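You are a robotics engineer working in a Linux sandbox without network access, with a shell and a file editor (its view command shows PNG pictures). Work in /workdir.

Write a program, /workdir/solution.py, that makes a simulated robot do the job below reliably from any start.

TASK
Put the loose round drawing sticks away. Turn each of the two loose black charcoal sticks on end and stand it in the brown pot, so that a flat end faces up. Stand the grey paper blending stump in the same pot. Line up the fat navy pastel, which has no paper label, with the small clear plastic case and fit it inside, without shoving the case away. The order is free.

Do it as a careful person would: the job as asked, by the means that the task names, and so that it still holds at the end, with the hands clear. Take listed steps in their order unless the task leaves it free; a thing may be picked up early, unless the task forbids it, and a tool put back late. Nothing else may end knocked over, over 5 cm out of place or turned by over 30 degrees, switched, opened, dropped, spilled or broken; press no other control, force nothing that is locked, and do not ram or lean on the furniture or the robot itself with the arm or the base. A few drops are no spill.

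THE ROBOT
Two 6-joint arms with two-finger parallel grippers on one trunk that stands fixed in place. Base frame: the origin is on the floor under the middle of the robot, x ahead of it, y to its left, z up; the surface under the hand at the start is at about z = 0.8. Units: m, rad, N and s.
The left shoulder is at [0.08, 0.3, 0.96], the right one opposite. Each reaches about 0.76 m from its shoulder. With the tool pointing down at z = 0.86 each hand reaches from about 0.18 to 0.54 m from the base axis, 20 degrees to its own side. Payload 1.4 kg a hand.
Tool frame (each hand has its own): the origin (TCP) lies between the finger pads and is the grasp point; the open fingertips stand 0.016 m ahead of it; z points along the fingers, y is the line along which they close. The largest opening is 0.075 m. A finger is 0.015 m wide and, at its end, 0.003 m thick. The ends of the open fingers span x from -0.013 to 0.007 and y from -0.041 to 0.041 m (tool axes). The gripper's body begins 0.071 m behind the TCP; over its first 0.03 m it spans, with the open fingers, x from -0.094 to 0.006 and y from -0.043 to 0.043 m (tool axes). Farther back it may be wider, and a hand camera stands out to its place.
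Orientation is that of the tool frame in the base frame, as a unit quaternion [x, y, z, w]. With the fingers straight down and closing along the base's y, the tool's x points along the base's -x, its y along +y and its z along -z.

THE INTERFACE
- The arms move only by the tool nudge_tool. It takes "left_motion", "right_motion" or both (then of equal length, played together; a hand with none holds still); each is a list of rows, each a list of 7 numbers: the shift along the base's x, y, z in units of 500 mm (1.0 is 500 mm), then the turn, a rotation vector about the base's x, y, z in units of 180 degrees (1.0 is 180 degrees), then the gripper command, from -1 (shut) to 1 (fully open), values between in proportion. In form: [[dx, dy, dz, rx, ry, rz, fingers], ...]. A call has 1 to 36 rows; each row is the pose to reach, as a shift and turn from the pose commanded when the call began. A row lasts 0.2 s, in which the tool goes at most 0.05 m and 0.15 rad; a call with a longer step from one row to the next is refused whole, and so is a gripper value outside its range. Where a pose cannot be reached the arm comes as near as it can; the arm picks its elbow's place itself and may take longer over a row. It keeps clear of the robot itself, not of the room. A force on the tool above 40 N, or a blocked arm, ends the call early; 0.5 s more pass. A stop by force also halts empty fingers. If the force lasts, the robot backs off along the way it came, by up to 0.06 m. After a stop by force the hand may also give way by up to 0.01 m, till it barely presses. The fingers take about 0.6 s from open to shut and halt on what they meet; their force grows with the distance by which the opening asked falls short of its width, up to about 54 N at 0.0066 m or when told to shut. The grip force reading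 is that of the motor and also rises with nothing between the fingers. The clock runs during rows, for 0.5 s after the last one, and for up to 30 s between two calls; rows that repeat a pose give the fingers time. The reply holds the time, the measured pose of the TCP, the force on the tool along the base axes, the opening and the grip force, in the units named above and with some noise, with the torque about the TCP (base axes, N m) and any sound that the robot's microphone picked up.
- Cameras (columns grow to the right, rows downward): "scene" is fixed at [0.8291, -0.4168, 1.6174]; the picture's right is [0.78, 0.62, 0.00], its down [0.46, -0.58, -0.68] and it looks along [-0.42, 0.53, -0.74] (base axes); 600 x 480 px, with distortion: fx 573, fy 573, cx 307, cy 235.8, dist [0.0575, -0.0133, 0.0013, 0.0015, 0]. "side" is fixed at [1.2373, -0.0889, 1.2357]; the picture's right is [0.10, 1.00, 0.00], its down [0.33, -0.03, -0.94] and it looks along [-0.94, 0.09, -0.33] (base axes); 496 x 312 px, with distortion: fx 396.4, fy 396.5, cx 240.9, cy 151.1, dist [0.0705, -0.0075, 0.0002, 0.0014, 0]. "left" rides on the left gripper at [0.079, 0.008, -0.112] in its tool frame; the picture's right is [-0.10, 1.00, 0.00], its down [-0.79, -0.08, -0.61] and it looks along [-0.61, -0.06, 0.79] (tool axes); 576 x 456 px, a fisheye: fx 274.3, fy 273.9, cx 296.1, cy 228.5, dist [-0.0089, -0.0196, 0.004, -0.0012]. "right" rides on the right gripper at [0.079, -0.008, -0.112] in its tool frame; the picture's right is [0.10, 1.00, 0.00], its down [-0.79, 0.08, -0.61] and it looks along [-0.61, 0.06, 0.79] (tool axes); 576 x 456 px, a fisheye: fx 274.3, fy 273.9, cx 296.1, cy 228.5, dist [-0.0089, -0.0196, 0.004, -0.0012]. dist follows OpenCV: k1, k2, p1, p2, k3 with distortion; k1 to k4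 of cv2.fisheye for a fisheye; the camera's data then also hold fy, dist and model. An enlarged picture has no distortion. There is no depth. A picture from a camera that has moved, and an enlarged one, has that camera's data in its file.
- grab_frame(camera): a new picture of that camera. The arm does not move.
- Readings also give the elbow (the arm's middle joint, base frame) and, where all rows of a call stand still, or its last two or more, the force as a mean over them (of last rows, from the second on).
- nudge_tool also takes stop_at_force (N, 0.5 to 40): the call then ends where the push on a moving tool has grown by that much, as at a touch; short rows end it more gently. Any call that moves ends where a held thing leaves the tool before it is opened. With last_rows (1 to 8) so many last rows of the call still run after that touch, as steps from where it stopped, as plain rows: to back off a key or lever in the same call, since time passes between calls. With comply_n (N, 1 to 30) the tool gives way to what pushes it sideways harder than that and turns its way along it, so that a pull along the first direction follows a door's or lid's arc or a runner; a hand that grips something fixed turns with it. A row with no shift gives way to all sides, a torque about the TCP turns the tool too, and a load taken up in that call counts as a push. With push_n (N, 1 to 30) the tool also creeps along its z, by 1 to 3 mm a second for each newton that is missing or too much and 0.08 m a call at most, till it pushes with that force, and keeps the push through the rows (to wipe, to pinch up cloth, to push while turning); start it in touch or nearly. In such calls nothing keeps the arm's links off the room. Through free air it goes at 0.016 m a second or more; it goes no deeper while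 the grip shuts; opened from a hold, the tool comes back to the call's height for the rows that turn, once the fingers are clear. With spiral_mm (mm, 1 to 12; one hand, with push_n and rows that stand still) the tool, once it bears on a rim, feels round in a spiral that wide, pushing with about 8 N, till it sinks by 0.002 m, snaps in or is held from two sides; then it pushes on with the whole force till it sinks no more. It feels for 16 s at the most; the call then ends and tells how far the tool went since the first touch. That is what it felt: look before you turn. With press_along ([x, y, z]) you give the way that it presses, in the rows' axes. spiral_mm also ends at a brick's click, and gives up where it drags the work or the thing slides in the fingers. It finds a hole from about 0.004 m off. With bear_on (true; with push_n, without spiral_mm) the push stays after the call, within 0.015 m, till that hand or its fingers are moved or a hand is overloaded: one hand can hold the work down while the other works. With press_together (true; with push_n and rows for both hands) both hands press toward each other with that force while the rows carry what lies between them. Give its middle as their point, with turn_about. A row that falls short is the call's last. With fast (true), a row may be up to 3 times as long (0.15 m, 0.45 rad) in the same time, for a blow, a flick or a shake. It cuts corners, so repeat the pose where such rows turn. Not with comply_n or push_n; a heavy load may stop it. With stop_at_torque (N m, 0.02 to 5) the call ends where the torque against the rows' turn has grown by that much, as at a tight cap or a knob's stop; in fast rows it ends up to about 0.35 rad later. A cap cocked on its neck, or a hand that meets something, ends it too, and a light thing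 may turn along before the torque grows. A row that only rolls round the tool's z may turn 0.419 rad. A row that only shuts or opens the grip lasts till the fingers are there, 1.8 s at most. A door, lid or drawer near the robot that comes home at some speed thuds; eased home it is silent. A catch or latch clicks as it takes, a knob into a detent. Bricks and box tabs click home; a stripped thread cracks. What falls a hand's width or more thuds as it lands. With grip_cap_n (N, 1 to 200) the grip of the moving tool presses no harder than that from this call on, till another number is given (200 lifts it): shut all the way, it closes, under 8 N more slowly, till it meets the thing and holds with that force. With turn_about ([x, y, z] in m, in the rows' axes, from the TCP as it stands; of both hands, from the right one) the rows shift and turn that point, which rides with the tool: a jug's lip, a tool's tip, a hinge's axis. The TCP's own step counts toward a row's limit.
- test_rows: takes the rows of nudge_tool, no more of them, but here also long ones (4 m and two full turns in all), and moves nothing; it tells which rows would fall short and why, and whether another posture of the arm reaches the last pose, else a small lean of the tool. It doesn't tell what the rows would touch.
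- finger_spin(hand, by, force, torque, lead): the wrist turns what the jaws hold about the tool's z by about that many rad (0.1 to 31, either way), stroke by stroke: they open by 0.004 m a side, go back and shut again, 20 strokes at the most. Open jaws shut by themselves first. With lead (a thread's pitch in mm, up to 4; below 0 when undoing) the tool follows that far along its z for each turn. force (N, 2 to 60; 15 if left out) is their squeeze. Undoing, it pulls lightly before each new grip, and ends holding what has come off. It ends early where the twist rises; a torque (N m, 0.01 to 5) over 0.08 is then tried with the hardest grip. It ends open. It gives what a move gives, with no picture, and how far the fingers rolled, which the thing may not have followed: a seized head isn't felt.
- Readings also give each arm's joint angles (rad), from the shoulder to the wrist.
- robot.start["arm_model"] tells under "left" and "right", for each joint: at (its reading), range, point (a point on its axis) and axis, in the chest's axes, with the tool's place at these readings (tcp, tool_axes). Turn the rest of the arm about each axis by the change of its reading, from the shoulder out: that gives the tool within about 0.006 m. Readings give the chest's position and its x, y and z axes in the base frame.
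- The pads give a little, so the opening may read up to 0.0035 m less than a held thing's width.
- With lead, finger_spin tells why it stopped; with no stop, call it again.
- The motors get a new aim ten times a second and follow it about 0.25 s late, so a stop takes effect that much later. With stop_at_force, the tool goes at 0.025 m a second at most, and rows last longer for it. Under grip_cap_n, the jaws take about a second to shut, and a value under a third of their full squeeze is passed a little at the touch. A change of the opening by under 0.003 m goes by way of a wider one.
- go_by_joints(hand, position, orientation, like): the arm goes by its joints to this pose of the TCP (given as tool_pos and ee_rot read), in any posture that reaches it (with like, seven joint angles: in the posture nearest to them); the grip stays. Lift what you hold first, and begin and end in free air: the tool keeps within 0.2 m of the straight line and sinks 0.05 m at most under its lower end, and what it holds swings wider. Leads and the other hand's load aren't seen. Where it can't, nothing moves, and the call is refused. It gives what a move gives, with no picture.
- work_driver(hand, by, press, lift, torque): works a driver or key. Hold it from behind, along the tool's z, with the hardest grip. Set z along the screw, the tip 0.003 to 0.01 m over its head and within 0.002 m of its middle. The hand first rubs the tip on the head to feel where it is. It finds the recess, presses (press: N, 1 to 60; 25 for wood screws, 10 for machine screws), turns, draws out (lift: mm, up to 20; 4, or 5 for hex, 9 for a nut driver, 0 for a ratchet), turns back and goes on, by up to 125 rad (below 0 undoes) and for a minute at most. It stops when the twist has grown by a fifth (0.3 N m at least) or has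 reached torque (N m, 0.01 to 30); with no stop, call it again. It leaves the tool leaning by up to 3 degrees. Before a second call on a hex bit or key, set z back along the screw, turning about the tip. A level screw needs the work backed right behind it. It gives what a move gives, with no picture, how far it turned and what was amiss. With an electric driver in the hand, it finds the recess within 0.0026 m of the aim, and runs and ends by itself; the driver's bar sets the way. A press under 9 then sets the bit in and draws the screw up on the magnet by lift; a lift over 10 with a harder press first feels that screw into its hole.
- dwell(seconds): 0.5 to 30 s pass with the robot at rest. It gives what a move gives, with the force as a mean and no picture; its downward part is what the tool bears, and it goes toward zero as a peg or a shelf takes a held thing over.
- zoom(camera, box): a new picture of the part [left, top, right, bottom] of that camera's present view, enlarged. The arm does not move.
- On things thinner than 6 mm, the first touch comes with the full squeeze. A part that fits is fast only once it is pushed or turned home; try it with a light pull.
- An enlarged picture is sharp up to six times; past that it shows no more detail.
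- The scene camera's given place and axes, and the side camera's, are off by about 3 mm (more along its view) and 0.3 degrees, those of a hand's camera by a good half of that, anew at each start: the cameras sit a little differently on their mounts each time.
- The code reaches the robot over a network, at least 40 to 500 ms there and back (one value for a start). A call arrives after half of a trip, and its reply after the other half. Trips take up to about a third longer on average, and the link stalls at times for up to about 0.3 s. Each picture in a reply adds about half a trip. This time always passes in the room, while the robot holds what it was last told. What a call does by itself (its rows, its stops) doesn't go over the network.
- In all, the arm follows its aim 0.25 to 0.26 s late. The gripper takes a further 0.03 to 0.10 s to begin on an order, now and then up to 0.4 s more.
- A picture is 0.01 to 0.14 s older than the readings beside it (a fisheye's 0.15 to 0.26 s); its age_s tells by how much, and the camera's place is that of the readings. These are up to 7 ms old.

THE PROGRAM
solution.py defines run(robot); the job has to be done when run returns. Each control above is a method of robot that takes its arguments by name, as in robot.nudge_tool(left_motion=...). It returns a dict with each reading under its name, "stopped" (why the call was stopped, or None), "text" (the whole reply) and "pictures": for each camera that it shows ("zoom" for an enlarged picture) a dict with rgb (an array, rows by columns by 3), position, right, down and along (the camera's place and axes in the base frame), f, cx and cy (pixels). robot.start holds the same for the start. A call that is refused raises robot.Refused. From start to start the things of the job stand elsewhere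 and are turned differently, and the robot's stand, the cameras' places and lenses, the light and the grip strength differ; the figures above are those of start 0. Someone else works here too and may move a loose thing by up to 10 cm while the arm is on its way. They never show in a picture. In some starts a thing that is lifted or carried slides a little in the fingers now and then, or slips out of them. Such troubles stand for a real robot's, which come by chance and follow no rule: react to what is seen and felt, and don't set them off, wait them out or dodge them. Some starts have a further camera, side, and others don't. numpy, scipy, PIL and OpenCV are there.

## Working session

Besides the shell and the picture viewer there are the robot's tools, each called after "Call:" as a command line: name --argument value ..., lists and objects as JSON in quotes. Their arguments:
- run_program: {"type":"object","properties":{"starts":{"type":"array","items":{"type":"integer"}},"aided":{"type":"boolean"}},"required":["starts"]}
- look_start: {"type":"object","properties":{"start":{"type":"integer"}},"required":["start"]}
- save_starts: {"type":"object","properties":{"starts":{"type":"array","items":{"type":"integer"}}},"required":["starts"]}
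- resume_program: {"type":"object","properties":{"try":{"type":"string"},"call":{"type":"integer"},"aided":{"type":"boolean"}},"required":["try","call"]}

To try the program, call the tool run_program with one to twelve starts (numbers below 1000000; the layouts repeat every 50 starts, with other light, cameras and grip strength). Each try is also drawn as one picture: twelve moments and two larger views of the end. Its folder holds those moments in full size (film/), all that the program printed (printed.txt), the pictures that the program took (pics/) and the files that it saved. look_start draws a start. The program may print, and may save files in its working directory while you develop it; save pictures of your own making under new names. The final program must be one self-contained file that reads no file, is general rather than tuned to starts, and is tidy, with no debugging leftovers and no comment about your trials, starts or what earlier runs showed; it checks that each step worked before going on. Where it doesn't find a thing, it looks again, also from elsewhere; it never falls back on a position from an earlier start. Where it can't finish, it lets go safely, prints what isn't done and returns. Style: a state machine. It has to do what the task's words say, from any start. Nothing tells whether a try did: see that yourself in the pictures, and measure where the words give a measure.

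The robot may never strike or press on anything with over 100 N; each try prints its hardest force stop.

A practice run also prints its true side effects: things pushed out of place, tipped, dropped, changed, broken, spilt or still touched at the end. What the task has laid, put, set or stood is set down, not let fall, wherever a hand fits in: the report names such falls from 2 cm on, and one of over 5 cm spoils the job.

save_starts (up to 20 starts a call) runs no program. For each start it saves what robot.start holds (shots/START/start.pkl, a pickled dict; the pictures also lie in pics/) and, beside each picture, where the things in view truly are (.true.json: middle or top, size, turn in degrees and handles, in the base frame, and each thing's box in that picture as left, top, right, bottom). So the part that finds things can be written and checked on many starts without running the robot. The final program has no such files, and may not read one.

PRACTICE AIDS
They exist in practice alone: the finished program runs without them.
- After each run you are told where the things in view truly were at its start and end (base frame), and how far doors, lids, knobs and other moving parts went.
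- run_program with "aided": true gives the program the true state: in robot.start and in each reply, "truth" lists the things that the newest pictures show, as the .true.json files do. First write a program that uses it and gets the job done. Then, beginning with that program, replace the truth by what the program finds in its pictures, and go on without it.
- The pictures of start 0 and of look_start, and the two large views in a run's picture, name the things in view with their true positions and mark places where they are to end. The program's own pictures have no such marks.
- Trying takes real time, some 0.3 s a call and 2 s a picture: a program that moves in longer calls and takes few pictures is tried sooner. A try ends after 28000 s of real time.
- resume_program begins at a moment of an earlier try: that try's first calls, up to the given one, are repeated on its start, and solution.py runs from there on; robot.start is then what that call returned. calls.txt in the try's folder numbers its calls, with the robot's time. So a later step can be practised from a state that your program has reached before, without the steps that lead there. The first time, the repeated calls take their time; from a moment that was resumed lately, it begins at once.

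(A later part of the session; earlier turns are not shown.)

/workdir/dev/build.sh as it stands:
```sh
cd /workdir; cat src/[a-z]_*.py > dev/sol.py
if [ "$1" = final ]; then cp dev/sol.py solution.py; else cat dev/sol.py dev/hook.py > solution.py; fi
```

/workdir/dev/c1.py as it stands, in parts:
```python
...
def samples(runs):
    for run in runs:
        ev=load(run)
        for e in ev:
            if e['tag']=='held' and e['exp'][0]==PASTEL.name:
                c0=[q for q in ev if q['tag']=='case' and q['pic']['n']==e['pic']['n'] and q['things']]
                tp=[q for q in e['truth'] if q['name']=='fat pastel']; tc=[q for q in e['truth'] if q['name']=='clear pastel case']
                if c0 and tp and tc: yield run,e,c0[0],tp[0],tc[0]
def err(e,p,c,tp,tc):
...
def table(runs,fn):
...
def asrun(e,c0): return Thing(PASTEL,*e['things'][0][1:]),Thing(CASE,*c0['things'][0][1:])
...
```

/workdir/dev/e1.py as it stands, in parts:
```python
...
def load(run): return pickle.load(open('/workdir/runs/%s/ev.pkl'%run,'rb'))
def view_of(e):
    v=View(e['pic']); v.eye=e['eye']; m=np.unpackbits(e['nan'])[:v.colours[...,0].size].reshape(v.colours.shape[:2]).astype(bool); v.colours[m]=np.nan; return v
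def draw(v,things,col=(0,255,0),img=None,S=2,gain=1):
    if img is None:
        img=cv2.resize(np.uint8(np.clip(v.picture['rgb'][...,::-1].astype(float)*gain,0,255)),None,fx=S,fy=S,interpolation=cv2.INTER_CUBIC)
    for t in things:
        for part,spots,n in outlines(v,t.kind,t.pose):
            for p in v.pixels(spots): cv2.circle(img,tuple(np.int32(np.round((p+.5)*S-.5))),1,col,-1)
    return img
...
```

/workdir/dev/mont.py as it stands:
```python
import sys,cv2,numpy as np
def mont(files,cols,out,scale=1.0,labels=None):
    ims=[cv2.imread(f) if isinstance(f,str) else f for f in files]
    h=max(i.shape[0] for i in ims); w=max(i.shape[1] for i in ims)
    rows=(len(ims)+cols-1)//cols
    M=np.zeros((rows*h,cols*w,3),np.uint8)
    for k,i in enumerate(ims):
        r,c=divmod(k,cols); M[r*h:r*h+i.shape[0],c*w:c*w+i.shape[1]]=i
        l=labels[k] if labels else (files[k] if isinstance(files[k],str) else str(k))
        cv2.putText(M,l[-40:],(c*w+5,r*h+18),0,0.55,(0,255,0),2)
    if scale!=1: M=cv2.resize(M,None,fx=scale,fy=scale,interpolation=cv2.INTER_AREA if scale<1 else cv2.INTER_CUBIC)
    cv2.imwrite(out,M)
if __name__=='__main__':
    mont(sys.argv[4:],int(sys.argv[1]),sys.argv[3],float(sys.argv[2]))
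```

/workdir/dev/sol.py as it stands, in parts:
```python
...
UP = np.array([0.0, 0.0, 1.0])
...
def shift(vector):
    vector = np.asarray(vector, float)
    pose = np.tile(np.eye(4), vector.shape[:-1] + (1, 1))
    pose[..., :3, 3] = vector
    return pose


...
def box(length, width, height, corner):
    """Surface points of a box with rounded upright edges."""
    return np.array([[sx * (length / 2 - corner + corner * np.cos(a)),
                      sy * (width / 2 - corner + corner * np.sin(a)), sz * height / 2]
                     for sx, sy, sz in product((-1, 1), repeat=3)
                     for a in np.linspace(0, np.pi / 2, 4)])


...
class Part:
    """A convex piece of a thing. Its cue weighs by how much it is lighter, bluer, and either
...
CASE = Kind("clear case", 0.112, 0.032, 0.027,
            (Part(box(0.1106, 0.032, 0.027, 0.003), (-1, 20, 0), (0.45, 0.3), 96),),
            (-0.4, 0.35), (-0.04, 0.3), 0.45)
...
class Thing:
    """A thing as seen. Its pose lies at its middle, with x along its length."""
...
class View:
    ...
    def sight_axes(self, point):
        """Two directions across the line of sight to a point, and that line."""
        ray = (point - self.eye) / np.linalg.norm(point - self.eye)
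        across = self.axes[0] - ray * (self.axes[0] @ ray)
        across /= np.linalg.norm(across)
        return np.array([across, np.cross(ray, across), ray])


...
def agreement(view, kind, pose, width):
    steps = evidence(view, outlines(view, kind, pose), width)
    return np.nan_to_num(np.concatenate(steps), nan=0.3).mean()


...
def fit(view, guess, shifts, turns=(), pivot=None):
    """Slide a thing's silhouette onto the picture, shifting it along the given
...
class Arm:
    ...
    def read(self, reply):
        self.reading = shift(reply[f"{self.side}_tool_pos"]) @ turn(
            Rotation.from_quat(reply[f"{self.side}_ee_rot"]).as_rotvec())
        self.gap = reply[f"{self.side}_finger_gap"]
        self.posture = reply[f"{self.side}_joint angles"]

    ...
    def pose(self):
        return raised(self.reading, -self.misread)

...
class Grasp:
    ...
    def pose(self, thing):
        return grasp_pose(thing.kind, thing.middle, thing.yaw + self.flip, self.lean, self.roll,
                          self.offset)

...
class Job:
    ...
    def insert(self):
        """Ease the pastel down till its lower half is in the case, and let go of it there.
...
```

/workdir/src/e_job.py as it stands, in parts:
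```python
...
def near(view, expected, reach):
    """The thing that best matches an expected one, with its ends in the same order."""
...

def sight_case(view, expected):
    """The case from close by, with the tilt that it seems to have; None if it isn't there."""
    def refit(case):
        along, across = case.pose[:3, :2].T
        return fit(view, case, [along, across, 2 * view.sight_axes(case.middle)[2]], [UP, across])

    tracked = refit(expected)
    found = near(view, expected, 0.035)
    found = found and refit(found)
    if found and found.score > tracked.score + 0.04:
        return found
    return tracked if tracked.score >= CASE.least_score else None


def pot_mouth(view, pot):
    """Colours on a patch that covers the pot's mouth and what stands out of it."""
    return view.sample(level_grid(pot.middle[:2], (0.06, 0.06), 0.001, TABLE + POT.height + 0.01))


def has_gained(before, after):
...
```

View /tmp/e.png

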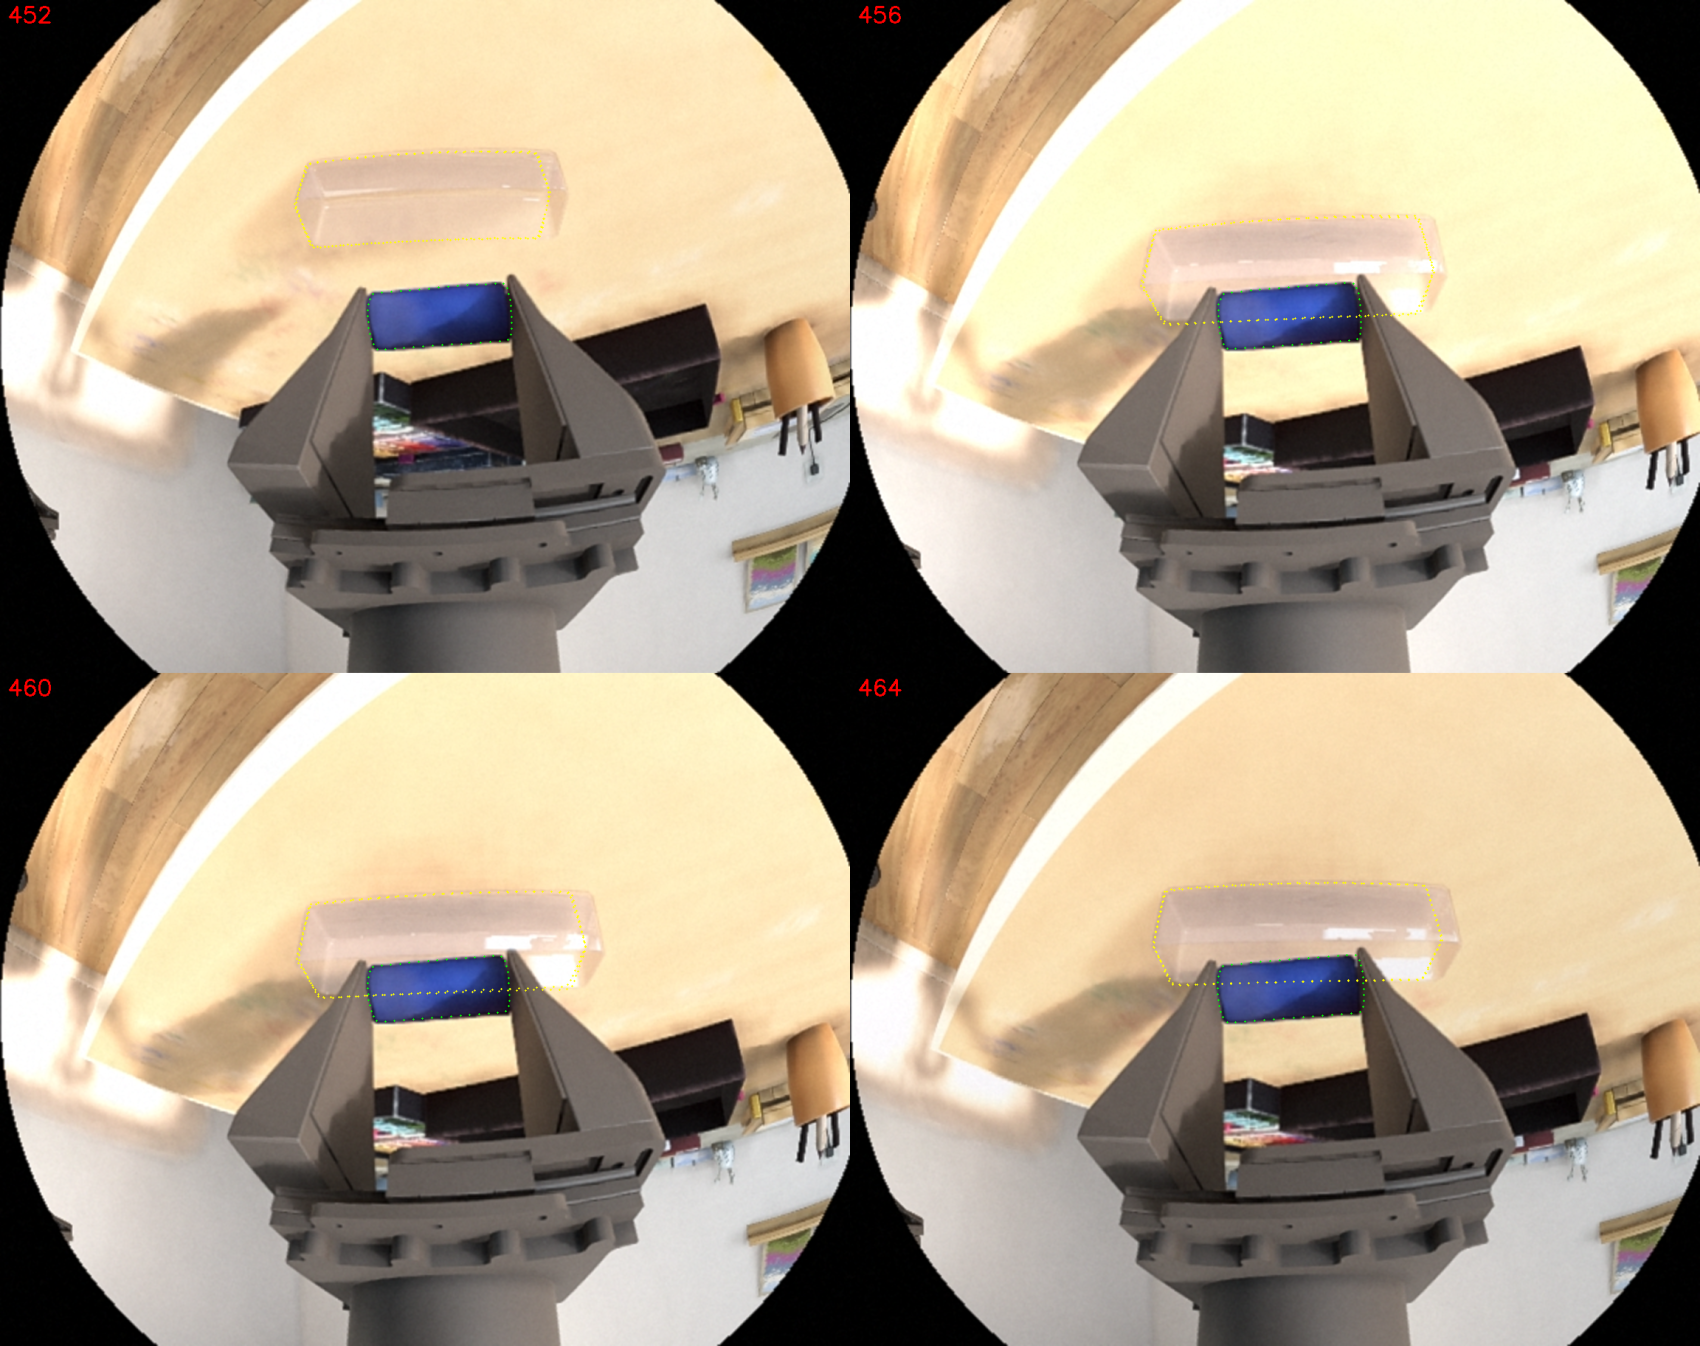

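```bash
cd /workdir; cat > /tmp/q.py <<'EOF'
import sys,pickle,numpy as np,time
sys.path.insert(0,'/workdir/dev')
from e1 import *
ev=load('014_start11'); ims=[]
for n in (452,456):
    e=[e for e in ev if e['tag']=='case' and e['pic']['n']==n][0]; v=view_of(e); c=Thing(CASE,e['things'][0][1])
    ray=v.sight_axes(c.middle)[2]; al,ac=c.pose[:3,:2].T
    best=None
    for d in np.arange(-0.024,0.01,0.004):
        g=Thing(CASE,shift(ray*d)@c.pose)
        rs=[fit(v,Thing(CASE,shift(al*a)@g.pose),[al,ac],[UP,ac]) for a in(-0.004,0,0.004)]
        r=max(rs,key=lambda t:agreement(v,CASE,t.pose,0.0007))
        print(n,round(d*1000),'%.2f %.2f %.2f'%(agreement(v,CASE,r.pose,0.0015),agreement(v,CASE,r.pose,0.0007),r.score),np.round(1000*r.middle))
        if best is None or r.score>best.score: best=r
    for ch in (0,1):
        x=v.colours[...,ch]; m=np.nanmedian(x[80:230,150:450]); im=np.uint8(np.clip((np.nan_to_num(x,nan=m)-m)*400+128,0,255)); im=cv2.cvtColor(cv2.resize(im,None,fx=3,fy=3),cv2.COLOR_GRAY2BGR)
        draw(v,[c],(0,255,255),im,3); draw(v,[best],(0,0,255),im,3); ims.append(im[240:720,510:1320])
cv2.imwrite('/tmp/e.png',np.vstack([np.hstack(ims[:2]),np.hstack(ims[2:])]))
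EOF
python3 /tmp/q.py
```

```text
452 -24 0.45 0.34 0.39 [ 397. -126.  825.]
452 -20 0.53 0.40 0.47 [ 397. -128.  822.]
452 -16 0.60 0.45 0.53 [ 399. -129.  819.]
452 -12 0.70 0.50 0.62 [ 400. -130.  816.]
452 -8 0.75 0.57 0.68 [ 401. -133.  813.]
452 -4 0.76 0.61 0.71 [ 403. -135.  810.]
452 0 0.78 0.63 0.73 [ 405. -138.  807.]
452 4 0.74 0.60 0.69 [ 406. -140.  804.]
452 8 0.71 0.57 0.66 [ 407. -143.  800.]
456 -24 0.47 0.42 0.45 [ 397. -125.  828.]
456 -20 0.50 0.44 0.48 [ 398. -127.  825.]
456 -16 0.54 0.46 0.49 [ 399. -131.  822.]
456 -12 0.60 0.53 0.50 [ 400. -133.  820.]
456 -8 0.65 0.56 0.62 [ 399. -138.  817.]
456 -4 0.66 0.56 0.62 [ 403. -137.  815.]
456 0 0.69 0.60 0.66 [ 404. -139.  812.]
456 4 0.67 0.60 0.65 [ 405. -142.  810.]
456 8 0.65 0.57 0.62 [ 407. -144.  807.]
```

View /tmp/e.png

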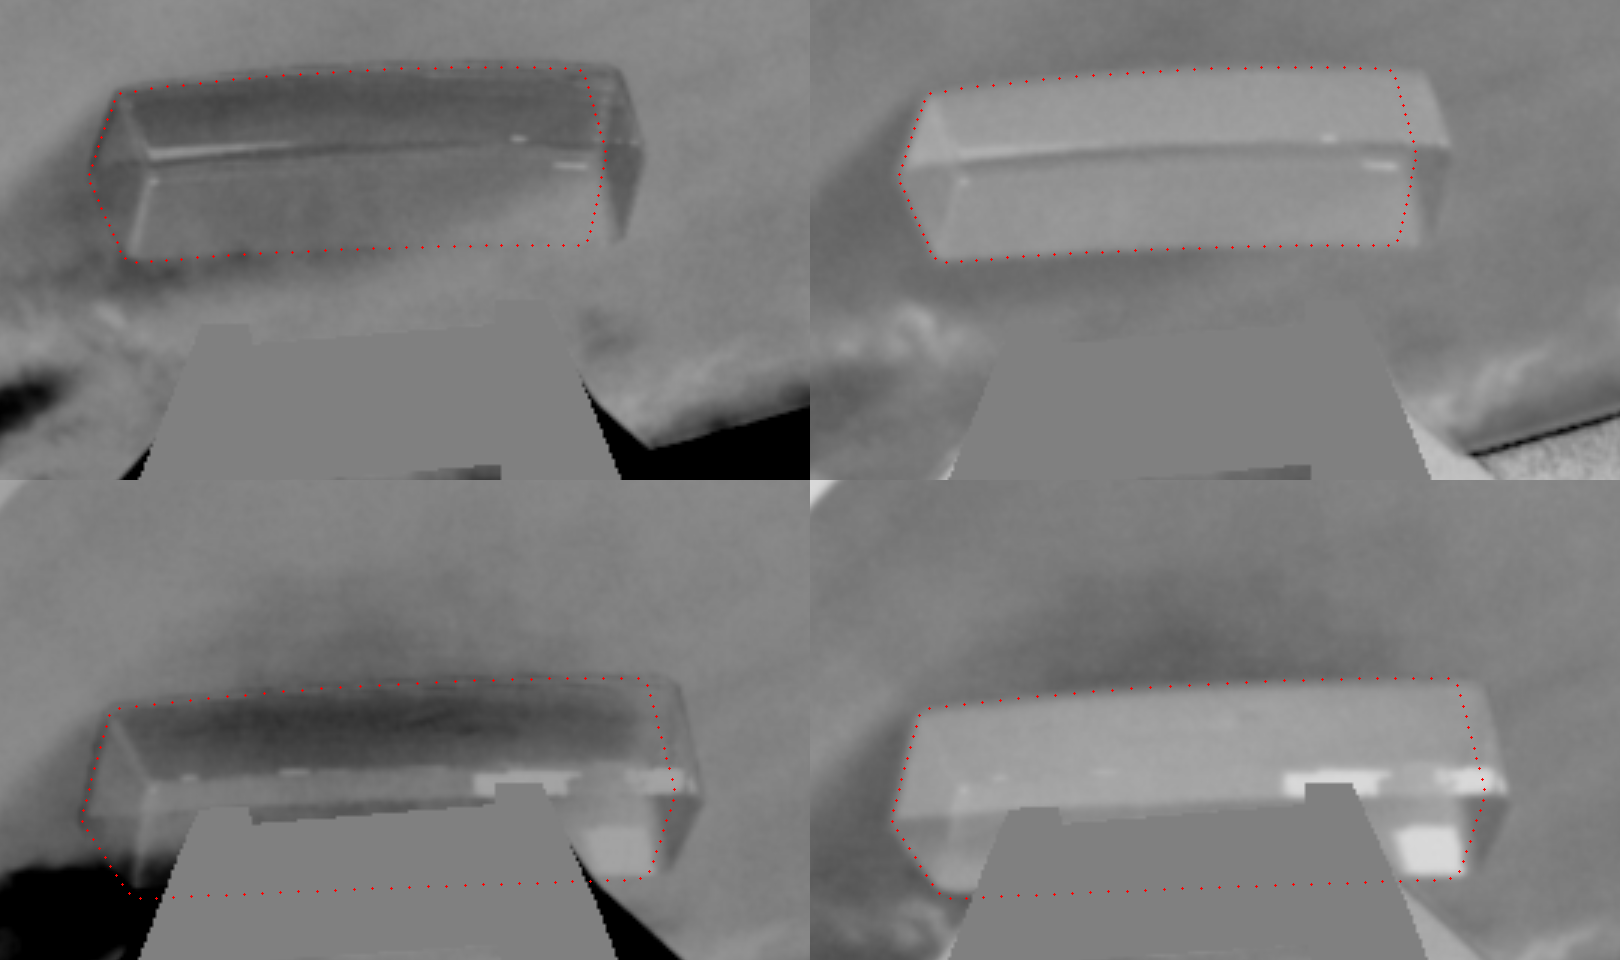

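```bash
cd /workdir; python3 - <<'EOF'
import json,glob,collections,sys
sys.path.insert(0,'/workdir/dev')
from e1 import *
C=collections.defaultdict(collections.Counter)
for s in range(50):
    f=sorted(glob.glob('shots/%d/**/*scene*.true.json'%s,recursive=True))[0]
    d=json.load(open(f)); d=d if isinstance(d,list) else d.get('things',d)
    for t in d:
        if t['name'] in('clear pastel case','clear case','fat pastel','charcoal stick','paper blending stump','brush water pot'): C[t['name']][str(t.get('size'))]+=1
for k in C: print(k,dict(C[k]))
ev=load('014_start11'); e=[e for e in ev if e['tag']=='case'][0]
print([t for t in e['truth'] if 'case' in t['name']]); print({k:v for k,v in e['pic'].items() if k!='rgb'})
EOF
python3 dev/c1.py 01 2>&1 | tail -40
```

```text
charcoal stick {'[0.124, 0.01, 0.01]': 100}
brush water pot {'[0.076, 0.074, 0.085]': 50}
paper blending stump {'[0.145, 0.014, 0.014]': 50}
fat pastel {'[0.051, 0.023, 0.023]': 50}
clear case {'[0.106, 0.026]': 50}
clear pastel case {'[0.112, 0.032, 0.027]': 43}
[{'name': 'clear case', 'top': [0.395, -0.138, 0.804], 'size': [0.106, 0.026], 'yaw': 59.0}, {'name': 'clear pastel case', 'centre': [0.395, -0.138, 0.813], 'size': [0.112, 0.032, 0.027], 'yaw': 59.0, 'tilt': 0, 'foot_top_z': [0.8, 0.827]}]
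{'position': array([ 0.3032, -0.0592,  0.9485]), 'right': array([0.613 , 0.7884, 0.0514]), 'down': array([ 0.3409, -0.3225,  0.8831]), 'along': array([ 0.7127, -0.5238, -0.4665]), 'f': 274.3, 'cx': 296.1, 'cy': 228.5, 'fy': 273.9, 'dist': array([-0.0089, -0.0196,  0.004 , -0.0012]), 'model': 'fisheye', 'age_s': 0.228, 'n': 452}
Traceback (most recent call last):
  File "/workdir/dev/c1.py", line 37, in <module>
    table(runs,asrun)
    ~~~~~^^^^^^^^^^^^
  File "/workdir/dev/c1.py", line 23, in table
    for run,e,c0,tp,tc in samples(runs):
                          ~~~~~~~^^^^^^
  File "/workdir/dev/c1.py", line 6, in samples
    ev=load(run)
  File "/workdir/dev/e1.py", line 6, in load
    def load(run): return pickle.load(open('/workdir/runs/%s/ev.pkl'%run,'rb'))
                                      ~~~~^^^^^^^^^^^^^^^^^^^^^^^^^^^^^^^^^^^^
FileNotFoundError: [Errno 2] No such file or directory: '/workdir/runs/011_start5/ev.pkl'
```

```bash
cd /workdir; cat dev/c1.py; ls runs | tr '\n' ' '
```

```text
import sys,glob; sys.path.insert(0,'/workdir/dev')
from e1 import *
import sol
def samples(runs):
    for run in runs:
        ev=load(run)
        for e in ev:
            if e['tag']=='held' and e['exp'][0]==PASTEL.name:
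                c0=[q for q in ev if q['tag']=='case' and q['pic']['n']==e['pic']['n'] and q['things']]
                tp=[q for q in e['truth'] if q['name']=='fat pastel']; tc=[q for q in e['truth'] if q['name']=='clear pastel case']
                if c0 and tp and tc: yield run,e,c0[0],tp[0],tc[0]
def err(e,p,c,tp,tc):
    ax=turn(c.yaw*UP)[:3,:3]
    if ax[:,1]@e['tool'][:3,0]<0: ax=ax*[-1,-1,1]
    y=np.radians(tc['yaw']); y+=np.pi*(heading(y)@ax[:,0]<0)
    cax=c.pose[:3,:3]*(1 if c.pose[:3,0]@ax[:,0]>0 else np.array([-1,-1,1]))
    est=(p.middle-c.middle)@cax; tr=(np.array(tp['centre'])-tc['centre']-UP*0.0005)@turn(y*UP)[:3,:3]
    pa=cax.T@p.pose[:3,0]
    dy=line_angle(np.arctan2(pa[1],pa[0])-np.radians(tp['yaw']-tc['yaw']))/DEGREE
    return np.r_[(est-tr)*1e3,dy,tr[2]*1e3]
def table(runs,fn):
    R={}
    for run,e,c0,tp,tc in samples(runs):
        p,c=fn(e,c0); R.setdefault(run,[]).append(np.r_[err(e,p,c,tp,tc),c.score,p.score,np.arcsin(c.pose[2,0])/DEGREE])
    M=[]
    for run,r in R.items():
        r=np.array(r); l=r[(r[:,4]<45)&(r[:,4]>17)]
        if len(l): M.append(np.median(l,0)); print(run,len(l),'med',np.round(M[-1][[0,1,2,3,7]],1),'sd',np.round(l.std(0)[[0,1,2,3,7]],1),'s',np.round(M[-1][5:7],2),'hi',np.round(r[r[:,4]>=45].mean(0)[:4],1) if (r[:,4]>=45).any() else '')
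    print('mean',np.round(np.mean(M,0)[:4],1),'sd',np.round(np.std(M,0)[:4],1))
def asrun(e,c0): return Thing(PASTEL,*e['things'][0][1:]),Thing(CASE,*c0['things'][0][1:])
def free(e,c0):
    p,c=asrun(e,c0); v=view_of(c0); r=v.sight_axes(c.middle)[2]; x,y=c.pose[:3,:2].T
    fs=[fit(v,Thing(CASE,shift(d*r+a*x)@c.pose),[x,y,2*r],[UP,y+0*x,]) for d,a in ((0,0),(-.012,.004),(-.012,-.004))]
    return p,max(fs,key=lambda t:t.score)
if __name__=='__main__':
    runs=[r.split('/')[-1] for a in sys.argv[1:] for r in sorted(glob.glob('/workdir/runs/%s*'%a))]
    table(runs,asrun)
004_start0 005_start0 006_start0 007_start0 007_start1 008_start1 008_start12 008_start18 008_start2 008_start20 008_start22 008_start3 008_start5 008_start6 008_start7 008_start8 008_start9 009_start0 010_start0 010_start1 010_start2 010_start3 010_start4 010_start5 011_start5 012_start1 012_start10 012_start14 012_start18 012_start21 012_start4 012_start5 012_start7 013_start13 013_start23 013_start25 013_start30 013_start38 013_start39 013_start43 013_start45 014_start11 014_start15 014_start23 014_start25 014_start27 014_start39 014_start8 014_start9 015_start8 016_start8 017_start25 
```

```bash
cd /workdir; cat > dev/c2.py <<'EOF'
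from c1 import *
import dataclasses
runs=[r.split('/')[-1] for a in ('010','012','013','014') for r in sorted(glob.glob('/workdir/runs/%s*'%a))]
def kind(L=0.1106,W=0.032,H=0.027,dz=0,probes=96):
    pts=box(L,W,H,0.003)+UP*dz
    return dataclasses.replace(CASE,parts=(dataclasses.replace(CASE.parts[0],points=pts,probes=probes),))
if __name__=='__main__':
    last=None; k=0
    for run,e,c0,tp,tc in samples(runs):
        k=k+1 if run==last else 0; last=run
        if k>1 or tc.get('tilt',0)>1: continue
        p,c=asrun(e,c0); v=view_of(c0); r=v.sight_axes(c.middle)[2]; x,y=c.pose[:3,:2].T
        best=None
        for s in np.arange(0.88,1.05,0.03):
            K2=kind(W=0.032*s,H=0.027*s)
            f=fit(v,Thing(K2,shift(r*(s-1)*0.1)@c.pose),[x,y,2*r],[UP,y]); a=agreement(v,K2,f.pose,0.0007)
            if best is None or a>best[0]: best=(a,s,f)
        print(run,e['pic']['n'],'was %.2f'%agreement(v,CASE,c.pose,0.0007),np.round(err(e,p,c,tp,tc)[1:3],1),'now %.2f s%.2f'%best[:2],np.round(err(e,p,best[2],tp,tc)[1:],1),'ang %.0f'%np.degrees(np.arccos(-r[2])))
EOF
cd dev; python3 c2.py
```

```text
012_start1 78 was 0.54 [-1.6 -1.3] now 0.58 s0.94 [-2.7 -4.   0.4 67.5] ang 28
012_start1 81 was 0.57 [-0.2  1.1] now 0.58 s0.94 [-1.5 -0.1  1.2 30.5] ang 35
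012_start10 80 was 0.75 [1.5 0.8] now 0.80 s0.94 [ 0.3 -1.9  1.2 61.5] ang 30
012_start10 84 was 0.69 [ 1.4 -0.6] now 0.71 s0.94 [ 0.  -1.9  0.3 30.5] ang 34
012_start14 49 was 0.60 [-3.4 -6.6] now 0.63 s0.94 [-4.9 -8.4  3.5 59.5] ang 29
012_start14 53 was 0.62 [-1.7 -4.9] now 0.63 s0.97 [-2.5 -5.7  2.5 36.5] ang 34
012_start18 140 was 0.64 [ 0.2 -2.4] now 0.66 s0.94 [-1.8 -3.   0.9 28.5] ang 50
012_start18 144 was 0.65 [ 1.  -0.6] now 0.68 s0.94 [-0.3 -1.3  0.8 21.5] ang 50
012_start21 54 was 0.60 [-2.3 -2.8] now 0.63 s0.97 [-3.  -4.1  1.9 59.5] ang 31
012_start21 57 was 0.57 [1.7 1.5] now 0.58 s0.97 [ 0.9  1.1  1.8 32.5] ang 35
012_start4 112 was 0.65 [ 1.1 -0.1] now 0.71 s0.94 [-0.7 -1.3  0.5 65.5] ang 31
012_start4 116 was 0.68 [1.9 0.7] now 0.70 s0.94 [ 0.9 -0.5 -0.3 33.5] ang 33
012_start5 100 was 0.79 [0.  0.5] now 0.82 s0.94 [-1.1 -1.6 -2.9 59.5] ang 31
012_start5 104 was 0.68 [ 0.1 -1. ] now 0.70 s0.97 [-0.5 -1.9 -1.7 33.5] ang 35
012_start7 122 was 0.62 [3.3 0.7] now 0.66 s0.97 [ 2.7 -0.6  1.4 65.5] ang 27
012_start7 125 was 0.61 [2.2 0.9] now 0.63 s0.97 [ 1.4  0.1  2.1 31.5] ang 36
013_start13 95 was 0.71 [2.3 0.6] now 0.75 s0.94 [ 1.4 -1.5 -2.  59.5] ang 30
013_start13 98 was 0.67 [3.6 3.2] now 0.70 s0.94 [ 2.   1.5 -2.6 28.5] ang 34
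013_start23 52 was 0.76 [-0.1  0.4] now 0.79 s0.97 [-0.5 -0.8 -0.5 65.5] ang 30
013_start23 56 was 0.66 [-1.1 -1.2] now 0.68 s0.97 [-2.  -2.4 -1.2 31.5] ang 38
013_start25 175 was 0.71 [-0.6  0.1] now 0.75 s0.97 [-1.1 -1.2 -1.1 61.5] ang 30
013_start25 177 was 0.64 [0.1 0.2] now 0.65 s0.94 [-1.3 -1.4 -2.9 31.5] ang 35
013_start30 111 was 0.66 [ 1.1 -0.3] now 0.70 s0.94 [-0.6 -1.2 -1.7 35.5] ang 51
013_start30 115 was 0.66 [2.1 0. ] now 0.70 s0.91 [-0.6 -1.4 -2.6 22.5] ang 55
013_start38 44 was 0.68 [1.5 2.1] now 0.71 s0.97 [ 1.   1.2  1.  55.5] ang 31
013_start38 48 was 0.62 [2.2 1.1] now 0.64 s0.97 [ 1.1  0.3  0.7 31.5] ang 38
013_start39 132 was 0.72 [-0.8  0.9] now 0.75 s0.97 [-1.  -0.   0.4 70.5] ang 28
013_start39 136 was 0.67 [2.1 1.9] now 0.68 s0.97 [ 1.2  1.1 -0.4 27.5] ang 36
013_start43 46 was 0.74 [-2.6 -1.6] now 0.78 s0.94 [-3.5 -3.8  0.9 62.5] ang 29
013_start43 50 was 0.65 [ 0.2 -0.4] now 0.67 s0.94 [-1.5 -2.   1.9 33.5] ang 34
013_start45 141 was 0.56 [1.9 2.1] now 0.60 s0.94 [ 0.6  0.1 -1.  72.5] ang 39
013_start45 145 was 0.58 [1.7 0.6] now 0.62 s0.91 [-0.8 -0.6 -0.1 24.5] ang 49
014_start11 452 was 0.63 [8.4 8.5] now 0.65 s0.91 [-1.4 -2.6 -0.3 56.5] ang 42
014_start15 101 was 0.67 [-2.4 -1.5] now 0.70 s0.97 [-3.6 -3.2  0.  62.5] ang 34
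014_start15 105 was 0.60 [-1.4 -2.5] now 0.64 s0.91 [-3.4 -3.7 -0.8 30.5] ang 40
014_start23 55 was 0.77 [1.9 2.5] now 0.79 s0.97 [ 1.2  1.2  2.6 62.5] ang 31
014_start23 59 was 0.61 [1.9 1.4] now 0.64 s0.91 [ 0.1  0.3  0.1 21.5] ang 41
014_start25 96 was 0.70 [-0.1  0.6] now 0.74 s0.94 [-1.2 -1.5 -2.5 62.5] ang 34
014_start25 100 was 0.62 [1.2 0.2] now 0.66 s0.91 [-1.2 -1.7 -4.2 29.5] ang 40
014_start27 79 was 0.70 [-0.7  0.8] now 0.74 s0.94 [-2.1 -1.7  1.5 69.5] ang 33
014_start27 83 was 0.64 [2.3 0.4] now 0.68 s0.91 [-0.1 -1.5 -3.5 28.5] ang 41
014_start39 47 was 0.72 [-4.4 -2.2] now 0.74 s0.97 [-5.  -3.4  0.8 69.5] ang 33
014_start39 51 was 0.66 [-3.1 -2. ] now 0.69 s0.91 [-4.6 -3.5 -0.8 34.5] ang 40
014_start8 80 was 0.71 [2.8 1.9] now 0.76 s0.94 [ 1.5 -0.2 -0.4 57.5] ang 32
014_start8 83 was 0.63 [2.4 1.5] now 0.65 s0.94 [ 1.2  0.3  0.6 28.5] ang 38
014_start9 69 was 0.76 [-2.4 -0. ] now 0.79 s0.94 [-3.7 -2.7 -0.6 66.5] ang 29
014_start9 73 was 0.65 [ 0.2 -0.7] now 0.68 s0.91 [-1.7 -2.7 -4.6 30.5] ang 38
```

```bash
cd /workdir/dev; cat > c3.py <<'EOF'
from c2 import *
S=[]; last=None
for run,e,c0,tp,tc in samples(runs):
    k=k+1 if run==last else 0; last=run
    if k>1 or tc.get('tilt',0)>1: continue
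    S.append((run,e,view_of(c0),*asrun(e,c0),tp,tc))
def kind2(L,W,b,i,t):
    top=box(L,W,0,0.003)[::1]+UP*(0.0135-t); bot=box(L-2*i,W-2*i,0,0.003)+UP*(b-0.0135)
    return dataclasses.replace(CASE,parts=(dataclasses.replace(CASE.parts[0],points=np.vstack([top,bot])),))
def test(L,W,b,i,t):
    K2=kind2(L,W,b,i,t); R=[]
    for run,e,v,p,c,tp,tc in S:
        r=v.sight_axes(c.middle)[2]; x,y=c.pose[:3,:2].T
        f=fit(v,Thing(K2,shift(r*(-0.01 if 'start11' in run else -0.002))@c.pose),[x,y,2*r],[UP,y])
        R.append(np.r_[agreement(v,K2,f.pose,0.0007),err(e,p,f,tp,tc)])
    R=np.array(R); lo=R[:,5]<45
    print('L%.1f W%.1f b%.1f i%.1f t%.1f'%tuple(1000*np.array([L,W,b,i,t])),'a %.4f'%R[:,0].mean(),'lo mean',R[lo,2:5].mean(0).round(1),'sd',R[lo,2:5].std(0).round(2),'hi mean',R[~lo,2:5].mean(0).round(1),'sd',R[~lo,2:5].std(0).round(2),flush=True)
if __name__=='__main__':
    cfg=[(L,W,b,i,t) for L in(0.1106,) for W in (0.032,0.031) for b,i in ((0,0),(0.002,0),(0.004,0),(0,0.001),(0,0.002),(0.002,0.001)) for t in (0,0.001)]
    for c in cfg[int(sys.argv[1])::2]: test(*c)
EOF
(python3 c3.py 0 > /tmp/a.txt & python3 c3.py 1 > /tmp/b.txt; wait); sort /tmp/a.txt /tmp/b.txt
```

```text
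L110.6 W31.0 b0.0 i0.0 t0.0 a 0.6790 lo mean [ 0.4 -0.3 -0.8] sd [1.53 1.65 2.  ] hi mean [-0.3 -0.4  0.2] sd [2.75 2.67 1.55]
L110.6 W31.0 b0.0 i0.0 t1.0 a 0.6854 lo mean [ 0.1 -1.2 -0.6] sd [1.55 1.66 1.95] hi mean [-0.8 -1.7  0.2] sd [2.2  2.03 1.37]
L110.6 W31.0 b0.0 i1.0 t0.0 a 0.6850 lo mean [-0.7 -0.6 -0.5] sd [1.45 1.65 1.81] hi mean [-1.4 -1.2  0.2] sd [2.43 2.32 1.45]
L110.6 W31.0 b0.0 i1.0 t1.0 a 0.6869 lo mean [-1.  -1.6 -0.6] sd [1.54 1.64 1.91] hi mean [-1.8 -2.5  0.2] sd [2.12 1.95 1.5 ]
L110.6 W31.0 b0.0 i2.0 t0.0 a 0.6716 lo mean [-1.7 -0.8 -0.5] sd [1.54 1.76 1.97] hi mean [-2.3 -1.9  0.4] sd [2.4  2.3  1.46]
L110.6 W31.0 b0.0 i2.0 t1.0 a 0.6681 lo mean [-2.  -1.8 -0.6] sd [1.45 1.67 1.93] hi mean [-2.5 -3.   0.2] sd [2.29 2.16 1.46]
L110.6 W31.0 b2.0 i0.0 t0.0 a 0.6862 lo mean [-0.3 -0.3 -0.5] sd [1.52 1.66 1.92] hi mean [-1.1 -0.9  0.3] sd [2.17 2.05 1.52]
L110.6 W31.0 b2.0 i0.0 t1.0 a 0.6842 lo mean [-0.6 -1.2 -0.6] sd [1.43 1.65 1.9 ] hi mean [-1.4 -2.   0.1] sd [2.17 2.   1.58]
L110.6 W31.0 b2.0 i1.0 t0.0 a 0.6835 lo mean [-1.3 -0.5 -0.5] sd [1.53 1.68 1.91] hi mean [-2.  -1.6  0.4] sd [2.11 1.97 1.4 ]
L110.6 W31.0 b2.0 i1.0 t1.0 a 0.6768 lo mean [-1.7 -1.5 -0.5] sd [1.5  1.65 1.92] hi mean [-2.4 -2.8  0.2] sd [2.12 1.98 1.6 ]
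L110.6 W31.0 b4.0 i0.0 t0.0 a 0.6764 lo mean [-1.  -0.1 -0.5] sd [1.5  1.66 1.9 ] hi mean [-1.7 -1.2  0.5] sd [2.15 1.98 1.48]
L110.6 W31.0 b4.0 i0.0 t1.0 a 0.6657 lo mean [-1.3 -1.1 -0.6] sd [1.51 1.71 1.92] hi mean [-2.  -2.3  0.3] sd [2.09 2.01 1.59]
L110.6 W32.0 b0.0 i0.0 t0.0 a 0.6604 lo mean [ 0.8 -0.1 -0.6] sd [1.5  1.62 1.84] hi mean [0.1 0.2 0.2] sd [2.79 2.65 1.51]
L110.6 W32.0 b0.0 i0.0 t1.0 a 0.6712 lo mean [ 0.5 -1.1 -0.5] sd [1.52 1.61 1.85] hi mean [-0.4 -1.1  0. ] sd [2.21 2.05 1.58]
L110.6 W32.0 b0.0 i1.0 t0.0 a 0.6779 lo mean [-0.2 -0.4 -0.6] sd [1.54 1.65 1.89] hi mean [-0.9 -0.5  0.3] sd [2.48 2.44 1.58]
L110.6 W32.0 b0.0 i1.0 t1.0 a 0.6844 lo mean [-0.5 -1.3 -0.5] sd [1.55 1.63 1.77] hi mean [-1.3 -1.7  0.3] sd [2.23 2.08 1.51]
L110.6 W32.0 b0.0 i2.0 t0.0 a 0.6755 lo mean [-1.3 -0.7 -0.4] sd [1.51 1.67 1.8 ] hi mean [-1.9 -1.2  0.4] sd [2.38 2.28 1.33]
L110.6 W32.0 b0.0 i2.0 t1.0 a 0.6776 lo mean [-1.5 -1.6 -0.5] sd [1.51 1.69 1.86] hi mean [-2.1 -2.2  0.2] sd [2.39 2.27 1.46]
L110.6 W32.0 b2.0 i0.0 t0.0 a 0.6768 lo mean [ 0.1 -0.  -0.6] sd [1.53 1.65 1.93] hi mean [-0.6 -0.2  0.1] sd [2.28 2.08 1.57]
L110.6 W32.0 b2.0 i0.0 t1.0 a 0.6810 lo mean [-0.2 -1.  -0.5] sd [1.54 1.62 1.81] hi mean [-0.9 -1.3  0.3] sd [2.12 2.05 1.51]
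L110.6 W32.0 b2.0 i1.0 t0.0 a 0.6854 lo mean [-0.8 -0.3 -0.4] sd [1.52 1.66 1.96] hi mean [-1.6 -0.9  0.4] sd [2.16 2.07 1.49]
L110.6 W32.0 b2.0 i1.0 t1.0 a 0.6841 lo mean [-1.2 -1.3 -0.6] sd [1.47 1.71 2.  ] hi mean [-1.8 -2.   0.2] sd [2.16 2.03 1.55]
L110.6 W32.0 b4.0 i0.0 t0.0 a 0.6779 lo mean [-0.6  0.1 -0.5] sd [1.5  1.62 1.86] hi mean [-1.2 -0.5  0.4] sd [2.1  2.01 1.52]
L110.6 W32.0 b4.0 i0.0 t1.0 a 0.6726 lo mean [-0.9 -0.8 -0.6] sd [1.48 1.67 2.11] hi mean [-1.4 -1.6  0.2] sd [2.11 1.96 1.38]
```

```bash
cd /workdir; python3 - <<'EOF'
p='src/a_head.py'; s=open(p).read()
s=s.replace("(Part(box(0.1106, 0.032, 0.027, 0.003), (-1, 20, 0), (0.45, 0.3), 96),),","(Part(box(0.1106, 0.031, 0.025, 0.003) + 0.001 * UP, (-1, 20, 0), (0.45, 0.3), 96),),")
open(p,'w').write(s)
p='src/e_job.py'; s=open(p).read()
a=s.index('def sight_case'); b=s.index('def pot_mouth')
s=s[:a]+'''def sight_case(view, expected):
    """The case from close by, with the tilt that it seems to have; None if it isn't there."""
    def refit(case):
        along, across = case.pose[:3, :2].T
        ray = view.sight_axes(case.middle)[2]
        fits = [fit(view, Thing(CASE, shift(depth * ray + way * along) @ case.pose),
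                    [along, across, 2 * ray], [UP, across])
                for depth, way in ((0, 0), (-0.01, -0.004), (-0.01, 0.004))]
        return max(fits, key=lambda seen: seen.score)

    tracked = refit(expected)
    found = near(view, expected, 0.035)
    found = found and refit(found)
    if found and found.score > tracked.score + 0.04:
        return found
    return tracked if tracked.score >= CASE.least_score else None


'''+s[b:]
open(p,'w').write(s)
EOF
sh dev/build.sh; cd dev; cat > c4.py <<'EOF'
from c2 import *
import time
def fn(e,c0):
    p,c=asrun(e,c0); return p,sight_case(view_of(c0),Thing(CASE,c0['exp'][1])) or c
t=time.time()
table(runs[int(sys.argv[1])::2],fn); print(time.time()-t)
EOF
(python3 c4.py 0 > /tmp/a.txt & python3 c4.py 1 > /tmp/b.txt; wait); cat /tmp/a.txt /tmp/b.txt; cat v1.py; ls
```

```text
012_start1 4 med [-0.7 -0.3 -1.4  1.1  2.8] sd [0.8 0.5 1.2 0.1 0.7] s [0.64 0.73] hi [ 0.9 -1.6 -1.3  0.4]
012_start14 3 med [ 0.4 -1.7 -4.7  2.2 -0.3] sd [0.8 0.5 0.2 0.4 0.6] s [0.69 0.77] hi [ 0.1 -3.4 -6.2  2.4]
012_start21 3 med [ 1.1  2.2  1.7  2.3 -0.3] sd [0.4 0.1 0.6 0.9 0.7] s [0.66 0.73] hi [ 0.3 -2.5 -2.8  1.4]
012_start5 2 med [-0.3  0.1 -1.1 -1.4  2. ] sd [0.4 0.  0.1 0.2 0.3] s [0.74 0.84] hi [ 1.1  0.1  0.5 -2.6]
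013_start13 5 med [-0.4  2.8  1.4 -1.9  0.5] sd [0.5 0.4 0.6 0.9 1. ] s [0.74 0.79] hi [ 0.2  2.3  0.6 -1.5]
013_start25 2 med [ 1.  -0.  -0.2 -2.1  2. ] sd [0.8 0.3 0.  0.8 1.5] s [0.71 0.83] hi [ 0.4 -0.6  0.2 -1.1]
013_start38 2 med [ 0.2  1.6  0.2  1.  -2. ] sd [0.9 0.6 0.9 0.6 0.5] s [0.69 0.81] hi [0.7 1.5 2.1 1. ]
013_start43 2 med [ 1.2  0.3 -0.5  1.7  0.1] sd [0.7 0.1 0.2 0.3 0.6] s [0.73 0.87] hi [ 1.1 -2.9 -2.1  1.6]
014_start11 7 med [3.7 7.8 5.9 0.4 1.8] sd [1.4 3.  2.1 1.8 1.3] s [0.66 0.82] hi [ 5.5  8.4  8.5 -1. ]
014_start23 3 med [-0.8 -0.5 -0.3  0.9 -1.5] sd [0.3 1.8 1.7 0.8 0.4] s [0.67 0.73] hi [-1.   1.9  2.5  2. ]
014_start27 2 med [ 1.3  2.3  0.9 -2.8  0.9] sd [0.1 0.2 0.5 0.9 0.1] s [0.71 0.55] hi [ 1.3 -0.7  0.8  1.8]
014_start8 2 med [ 0.6  2.4  1.3 -0.3  4.5] sd [1.3 0.2 0.5 0.9 1.4] s [0.69 0.91] hi [ 1.3  2.8  1.9 -1.5]
mean [0.6 1.4 0.3 0.1] sd [1.2 2.4 2.4 1.7]
61.43644404411316
012_start10 4 med [ 0.8  1.4 -0.4  0.5  0.5] sd [0.3 0.6 0.4 0.5 0.3] s [0.75 0.88] hi [0.2 1.5 0.8 0.7]
012_start18 7 med [-1.   1.1 -0.8  0.7  2. ] sd [0.7 0.4 0.6 1.  0.6] s [0.73 0.89] hi 
012_start4 3 med [ 0.7  1.9  0.7 -1.1  1. ] sd [0.8 0.2 0.2 0.8 0.9] s [0.74 0.95] hi [-0.8  1.1 -0.1  0.8]
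012_start7 2 med [0.9 2.2 0.9 2.  3.1] sd [0.1 0.  0.  0.1 0.3] s [0.68 0.77] hi [1.3 3.3 0.7 1.4]
013_start23 3 med [-0.7 -1.2 -0.6 -0.2 -0.8] sd [0.8 0.7 1.  1.4 1.3] s [0.68 0.69] hi [-1.8 -0.2  0.2  0.2]
013_start30 5 med [ 0.8  1.1 -0.3 -1.9 -3.1] sd [0.5 0.6 0.6 0.9 0.5] s [0.74 0.87] hi 
013_start39 2 med [-0.2  2.1  2.3  0.2  1.9] sd [0.  0.  0.5 0.7 0.1] s [0.74 0.75] hi [-2.1 -0.8  0.9  0.4]
013_start45 6 med [-0.1  1.4  0.1 -0.6 -1.4] sd [1.1 1.3 1.1 1.2 1.3] s [0.65 0.71] hi [-0.1  1.9  2.1 -0.5]
014_start15 1 med [ 0.1 -1.4 -2.5 -0.3 -0.3] sd [0. 0. 0. 0. 0.] s [0.68 0.73] hi [-0.7 -2.8 -2.  -1. ]
014_start25 2 med [ 2.3  1.9  0.2 -2.9  2.9] sd [0.  0.7 0.4 0.2 0.1] s [0.71 0.79] hi [ 1.7 -0.1  0.6 -2.5]
014_start39 5 med [ 0.1 -1.3 -1.  -0.4  3.1] sd [0.5 1.7 0.9 0.6 0.4] s [0.73 0.72] hi [-0.6 -4.2 -2.2  0. ]
014_start9 2 med [ 1.2  0.1 -0.3 -3.9  1. ] sd [0.5 0.  0.5 0.1 0.8] s [0.72 0.84] hi [-2.3 -2.4 -0.3 -1.1]
mean [ 0.4  0.8 -0.1 -0.7] sd [0.8 1.3 1.1 1.5]
60.89835071563721
import sys,time; sys.path.insert(0,'/workdir/dev')
from sol import *
import sol,pickle,glob,json
NAMES={CHARCOAL:'charcoal stick',STUMP:'paper blending stump',PASTEL:'fat pastel',CASE:'clear case',POT:'brush water pot'}
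def truth(s):
    d={}
    for f in glob.glob(f'/workdir/shots/{s%50}/pics/*.true.json'):
        for t in json.load(open(f))['things']: d[(t['name'],tuple(t.get('centre',t.get('top'))))]=t
    return {k:[(np.array(key[1]),np.radians(t['yaw'])) for key,t in d.items() if key[0]==n] for k,n in NAMES.items()}
def report(v,T,kinds=NAMES):
    e=table_edge(v); o='%.2f '%e
    for k in kinds:
        c,r=((0.72,0.03),(0.22,0.3)) if k is POT else (((e+0.76)/2,0.0),((0.76-e)/2,0.42))
        fits=find(v,k,c,r,leniency=1)
        o+='|'+k.name[:2]+' '
        used=set()
        for p,y in T[k]:
            m=[i for i,t in enumerate(fits) if np.linalg.norm((t.middle-p)[:2])<0.03]
            if m:
                t=fits[m[0]]; used|=set(m); o+='%2.0f '%(100*t.score)
            else: o+='-- '
        f=[t for i,t in enumerate(fits) if i not in used]
        o+='f%2.0f'%(100*f[0].score if f else 0)
    return o
def draw(v,things,im=None,scale=1):
    im=v.picture['rgb'][...,::-1].copy() if im is None else im
    im[np.isnan(v.colours[...,0])]//=2
    for t in things:
        col={CASE:(0,0,255),STUMP:(255,0,0),CHARCOAL:(0,255,255),PASTEL:(0,255,0),POT:(255,0,255)}[t.kind]
        for cue,sp,n in outlines(v,t.kind,t.pose):
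            for p in v.pixels(sp): cv2.circle(im,np.int32(np.round(p)),0 if t.kind is not POT else 1,col,-1)
        u=v.pixels(t.middle); cv2.putText(im,'%.2f'%t.score,(int(u[0])+18,int(u[1])-18),0,0.5,col,1)
    return im
if __name__=='__main__':
  for s in map(int,sys.argv[1:]):
    v=View([d for d in pickle.load(open(f'runs/008_start{s}/data.pkl','rb'))['D'] if d['tag']=='scene'][0]['pic']); t0=time.time()
    print('%2d'%s,report(v,truth(s)),'%.1f'%(time.time()-t0))
__pycache__
build.sh
c1.py
c2.py
c3.py
c4.py
e1.py
g1.py
h1.py
hook.py
k1.py
lib.py
ls.py
m1.png
m2.png
mont.py
o1.txt
o2.txt
p1.py
s1.py
sol.py
t1.py
t2.py
t3.py
t4.py
t5.py
v1.py
v2.py
v3.py
v4.py
v5.py
v6.py
```

```bash
cd /workdir; grep -n "0.1106" src/*.py dev/sol.py; grep -n "def sight_case" -A6 dev/sol.py; grep -n "def box" -B3 -A8 src/*.py | head -30
```

```text
src/b_vision.py:71:            (Part(box(0.1106, 0.032, 0.027, 0.003), (-1, 20, 0), (0.45, 0.3), 96),),
dev/sol.py:146:            (Part(box(0.1106, 0.032, 0.027, 0.003), (-1, 20, 0), (0.45, 0.3), 96),),
1091:def sight_case(view, expected):
1092-    """The case from close by, with the tilt that it seems to have; None if it isn't there."""
1093-    def refit(case):
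1094-        along, across = case.pose[:3, :2].T
1095-        ray = view.sight_axes(case.middle)[2]
1096-        fits = [fit(view, Thing(CASE, shift(depth * ray + way * along) @ case.pose),
1097-                    [along, across, 2 * ray], [UP, across])
src/b_vision.py-11-    return rod(profile)[:, ::-1]
src/b_vision.py-12-
src/b_vision.py-13-
src/b_vision.py:14:def box(length, width, height, corner):
src/b_vision.py-15-    """Surface points of a box with rounded upright edges."""
src/b_vision.py-16-    return np.array([[sx * (length / 2 - corner + corner * np.cos(a)),
src/b_vision.py-17-                      sy * (width / 2 - corner + corner * np.sin(a)), sz * height / 2]
src/b_vision.py-18-                     for sx, sy, sz in product((-1, 1), repeat=3)
src/b_vision.py-19-                     for a in np.linspace(0, np.pi / 2, 4)])
src/b_vision.py-20-
src/b_vision.py-21-
src/b_vision.py-22-@dataclass(frozen=True, eq=False)
```

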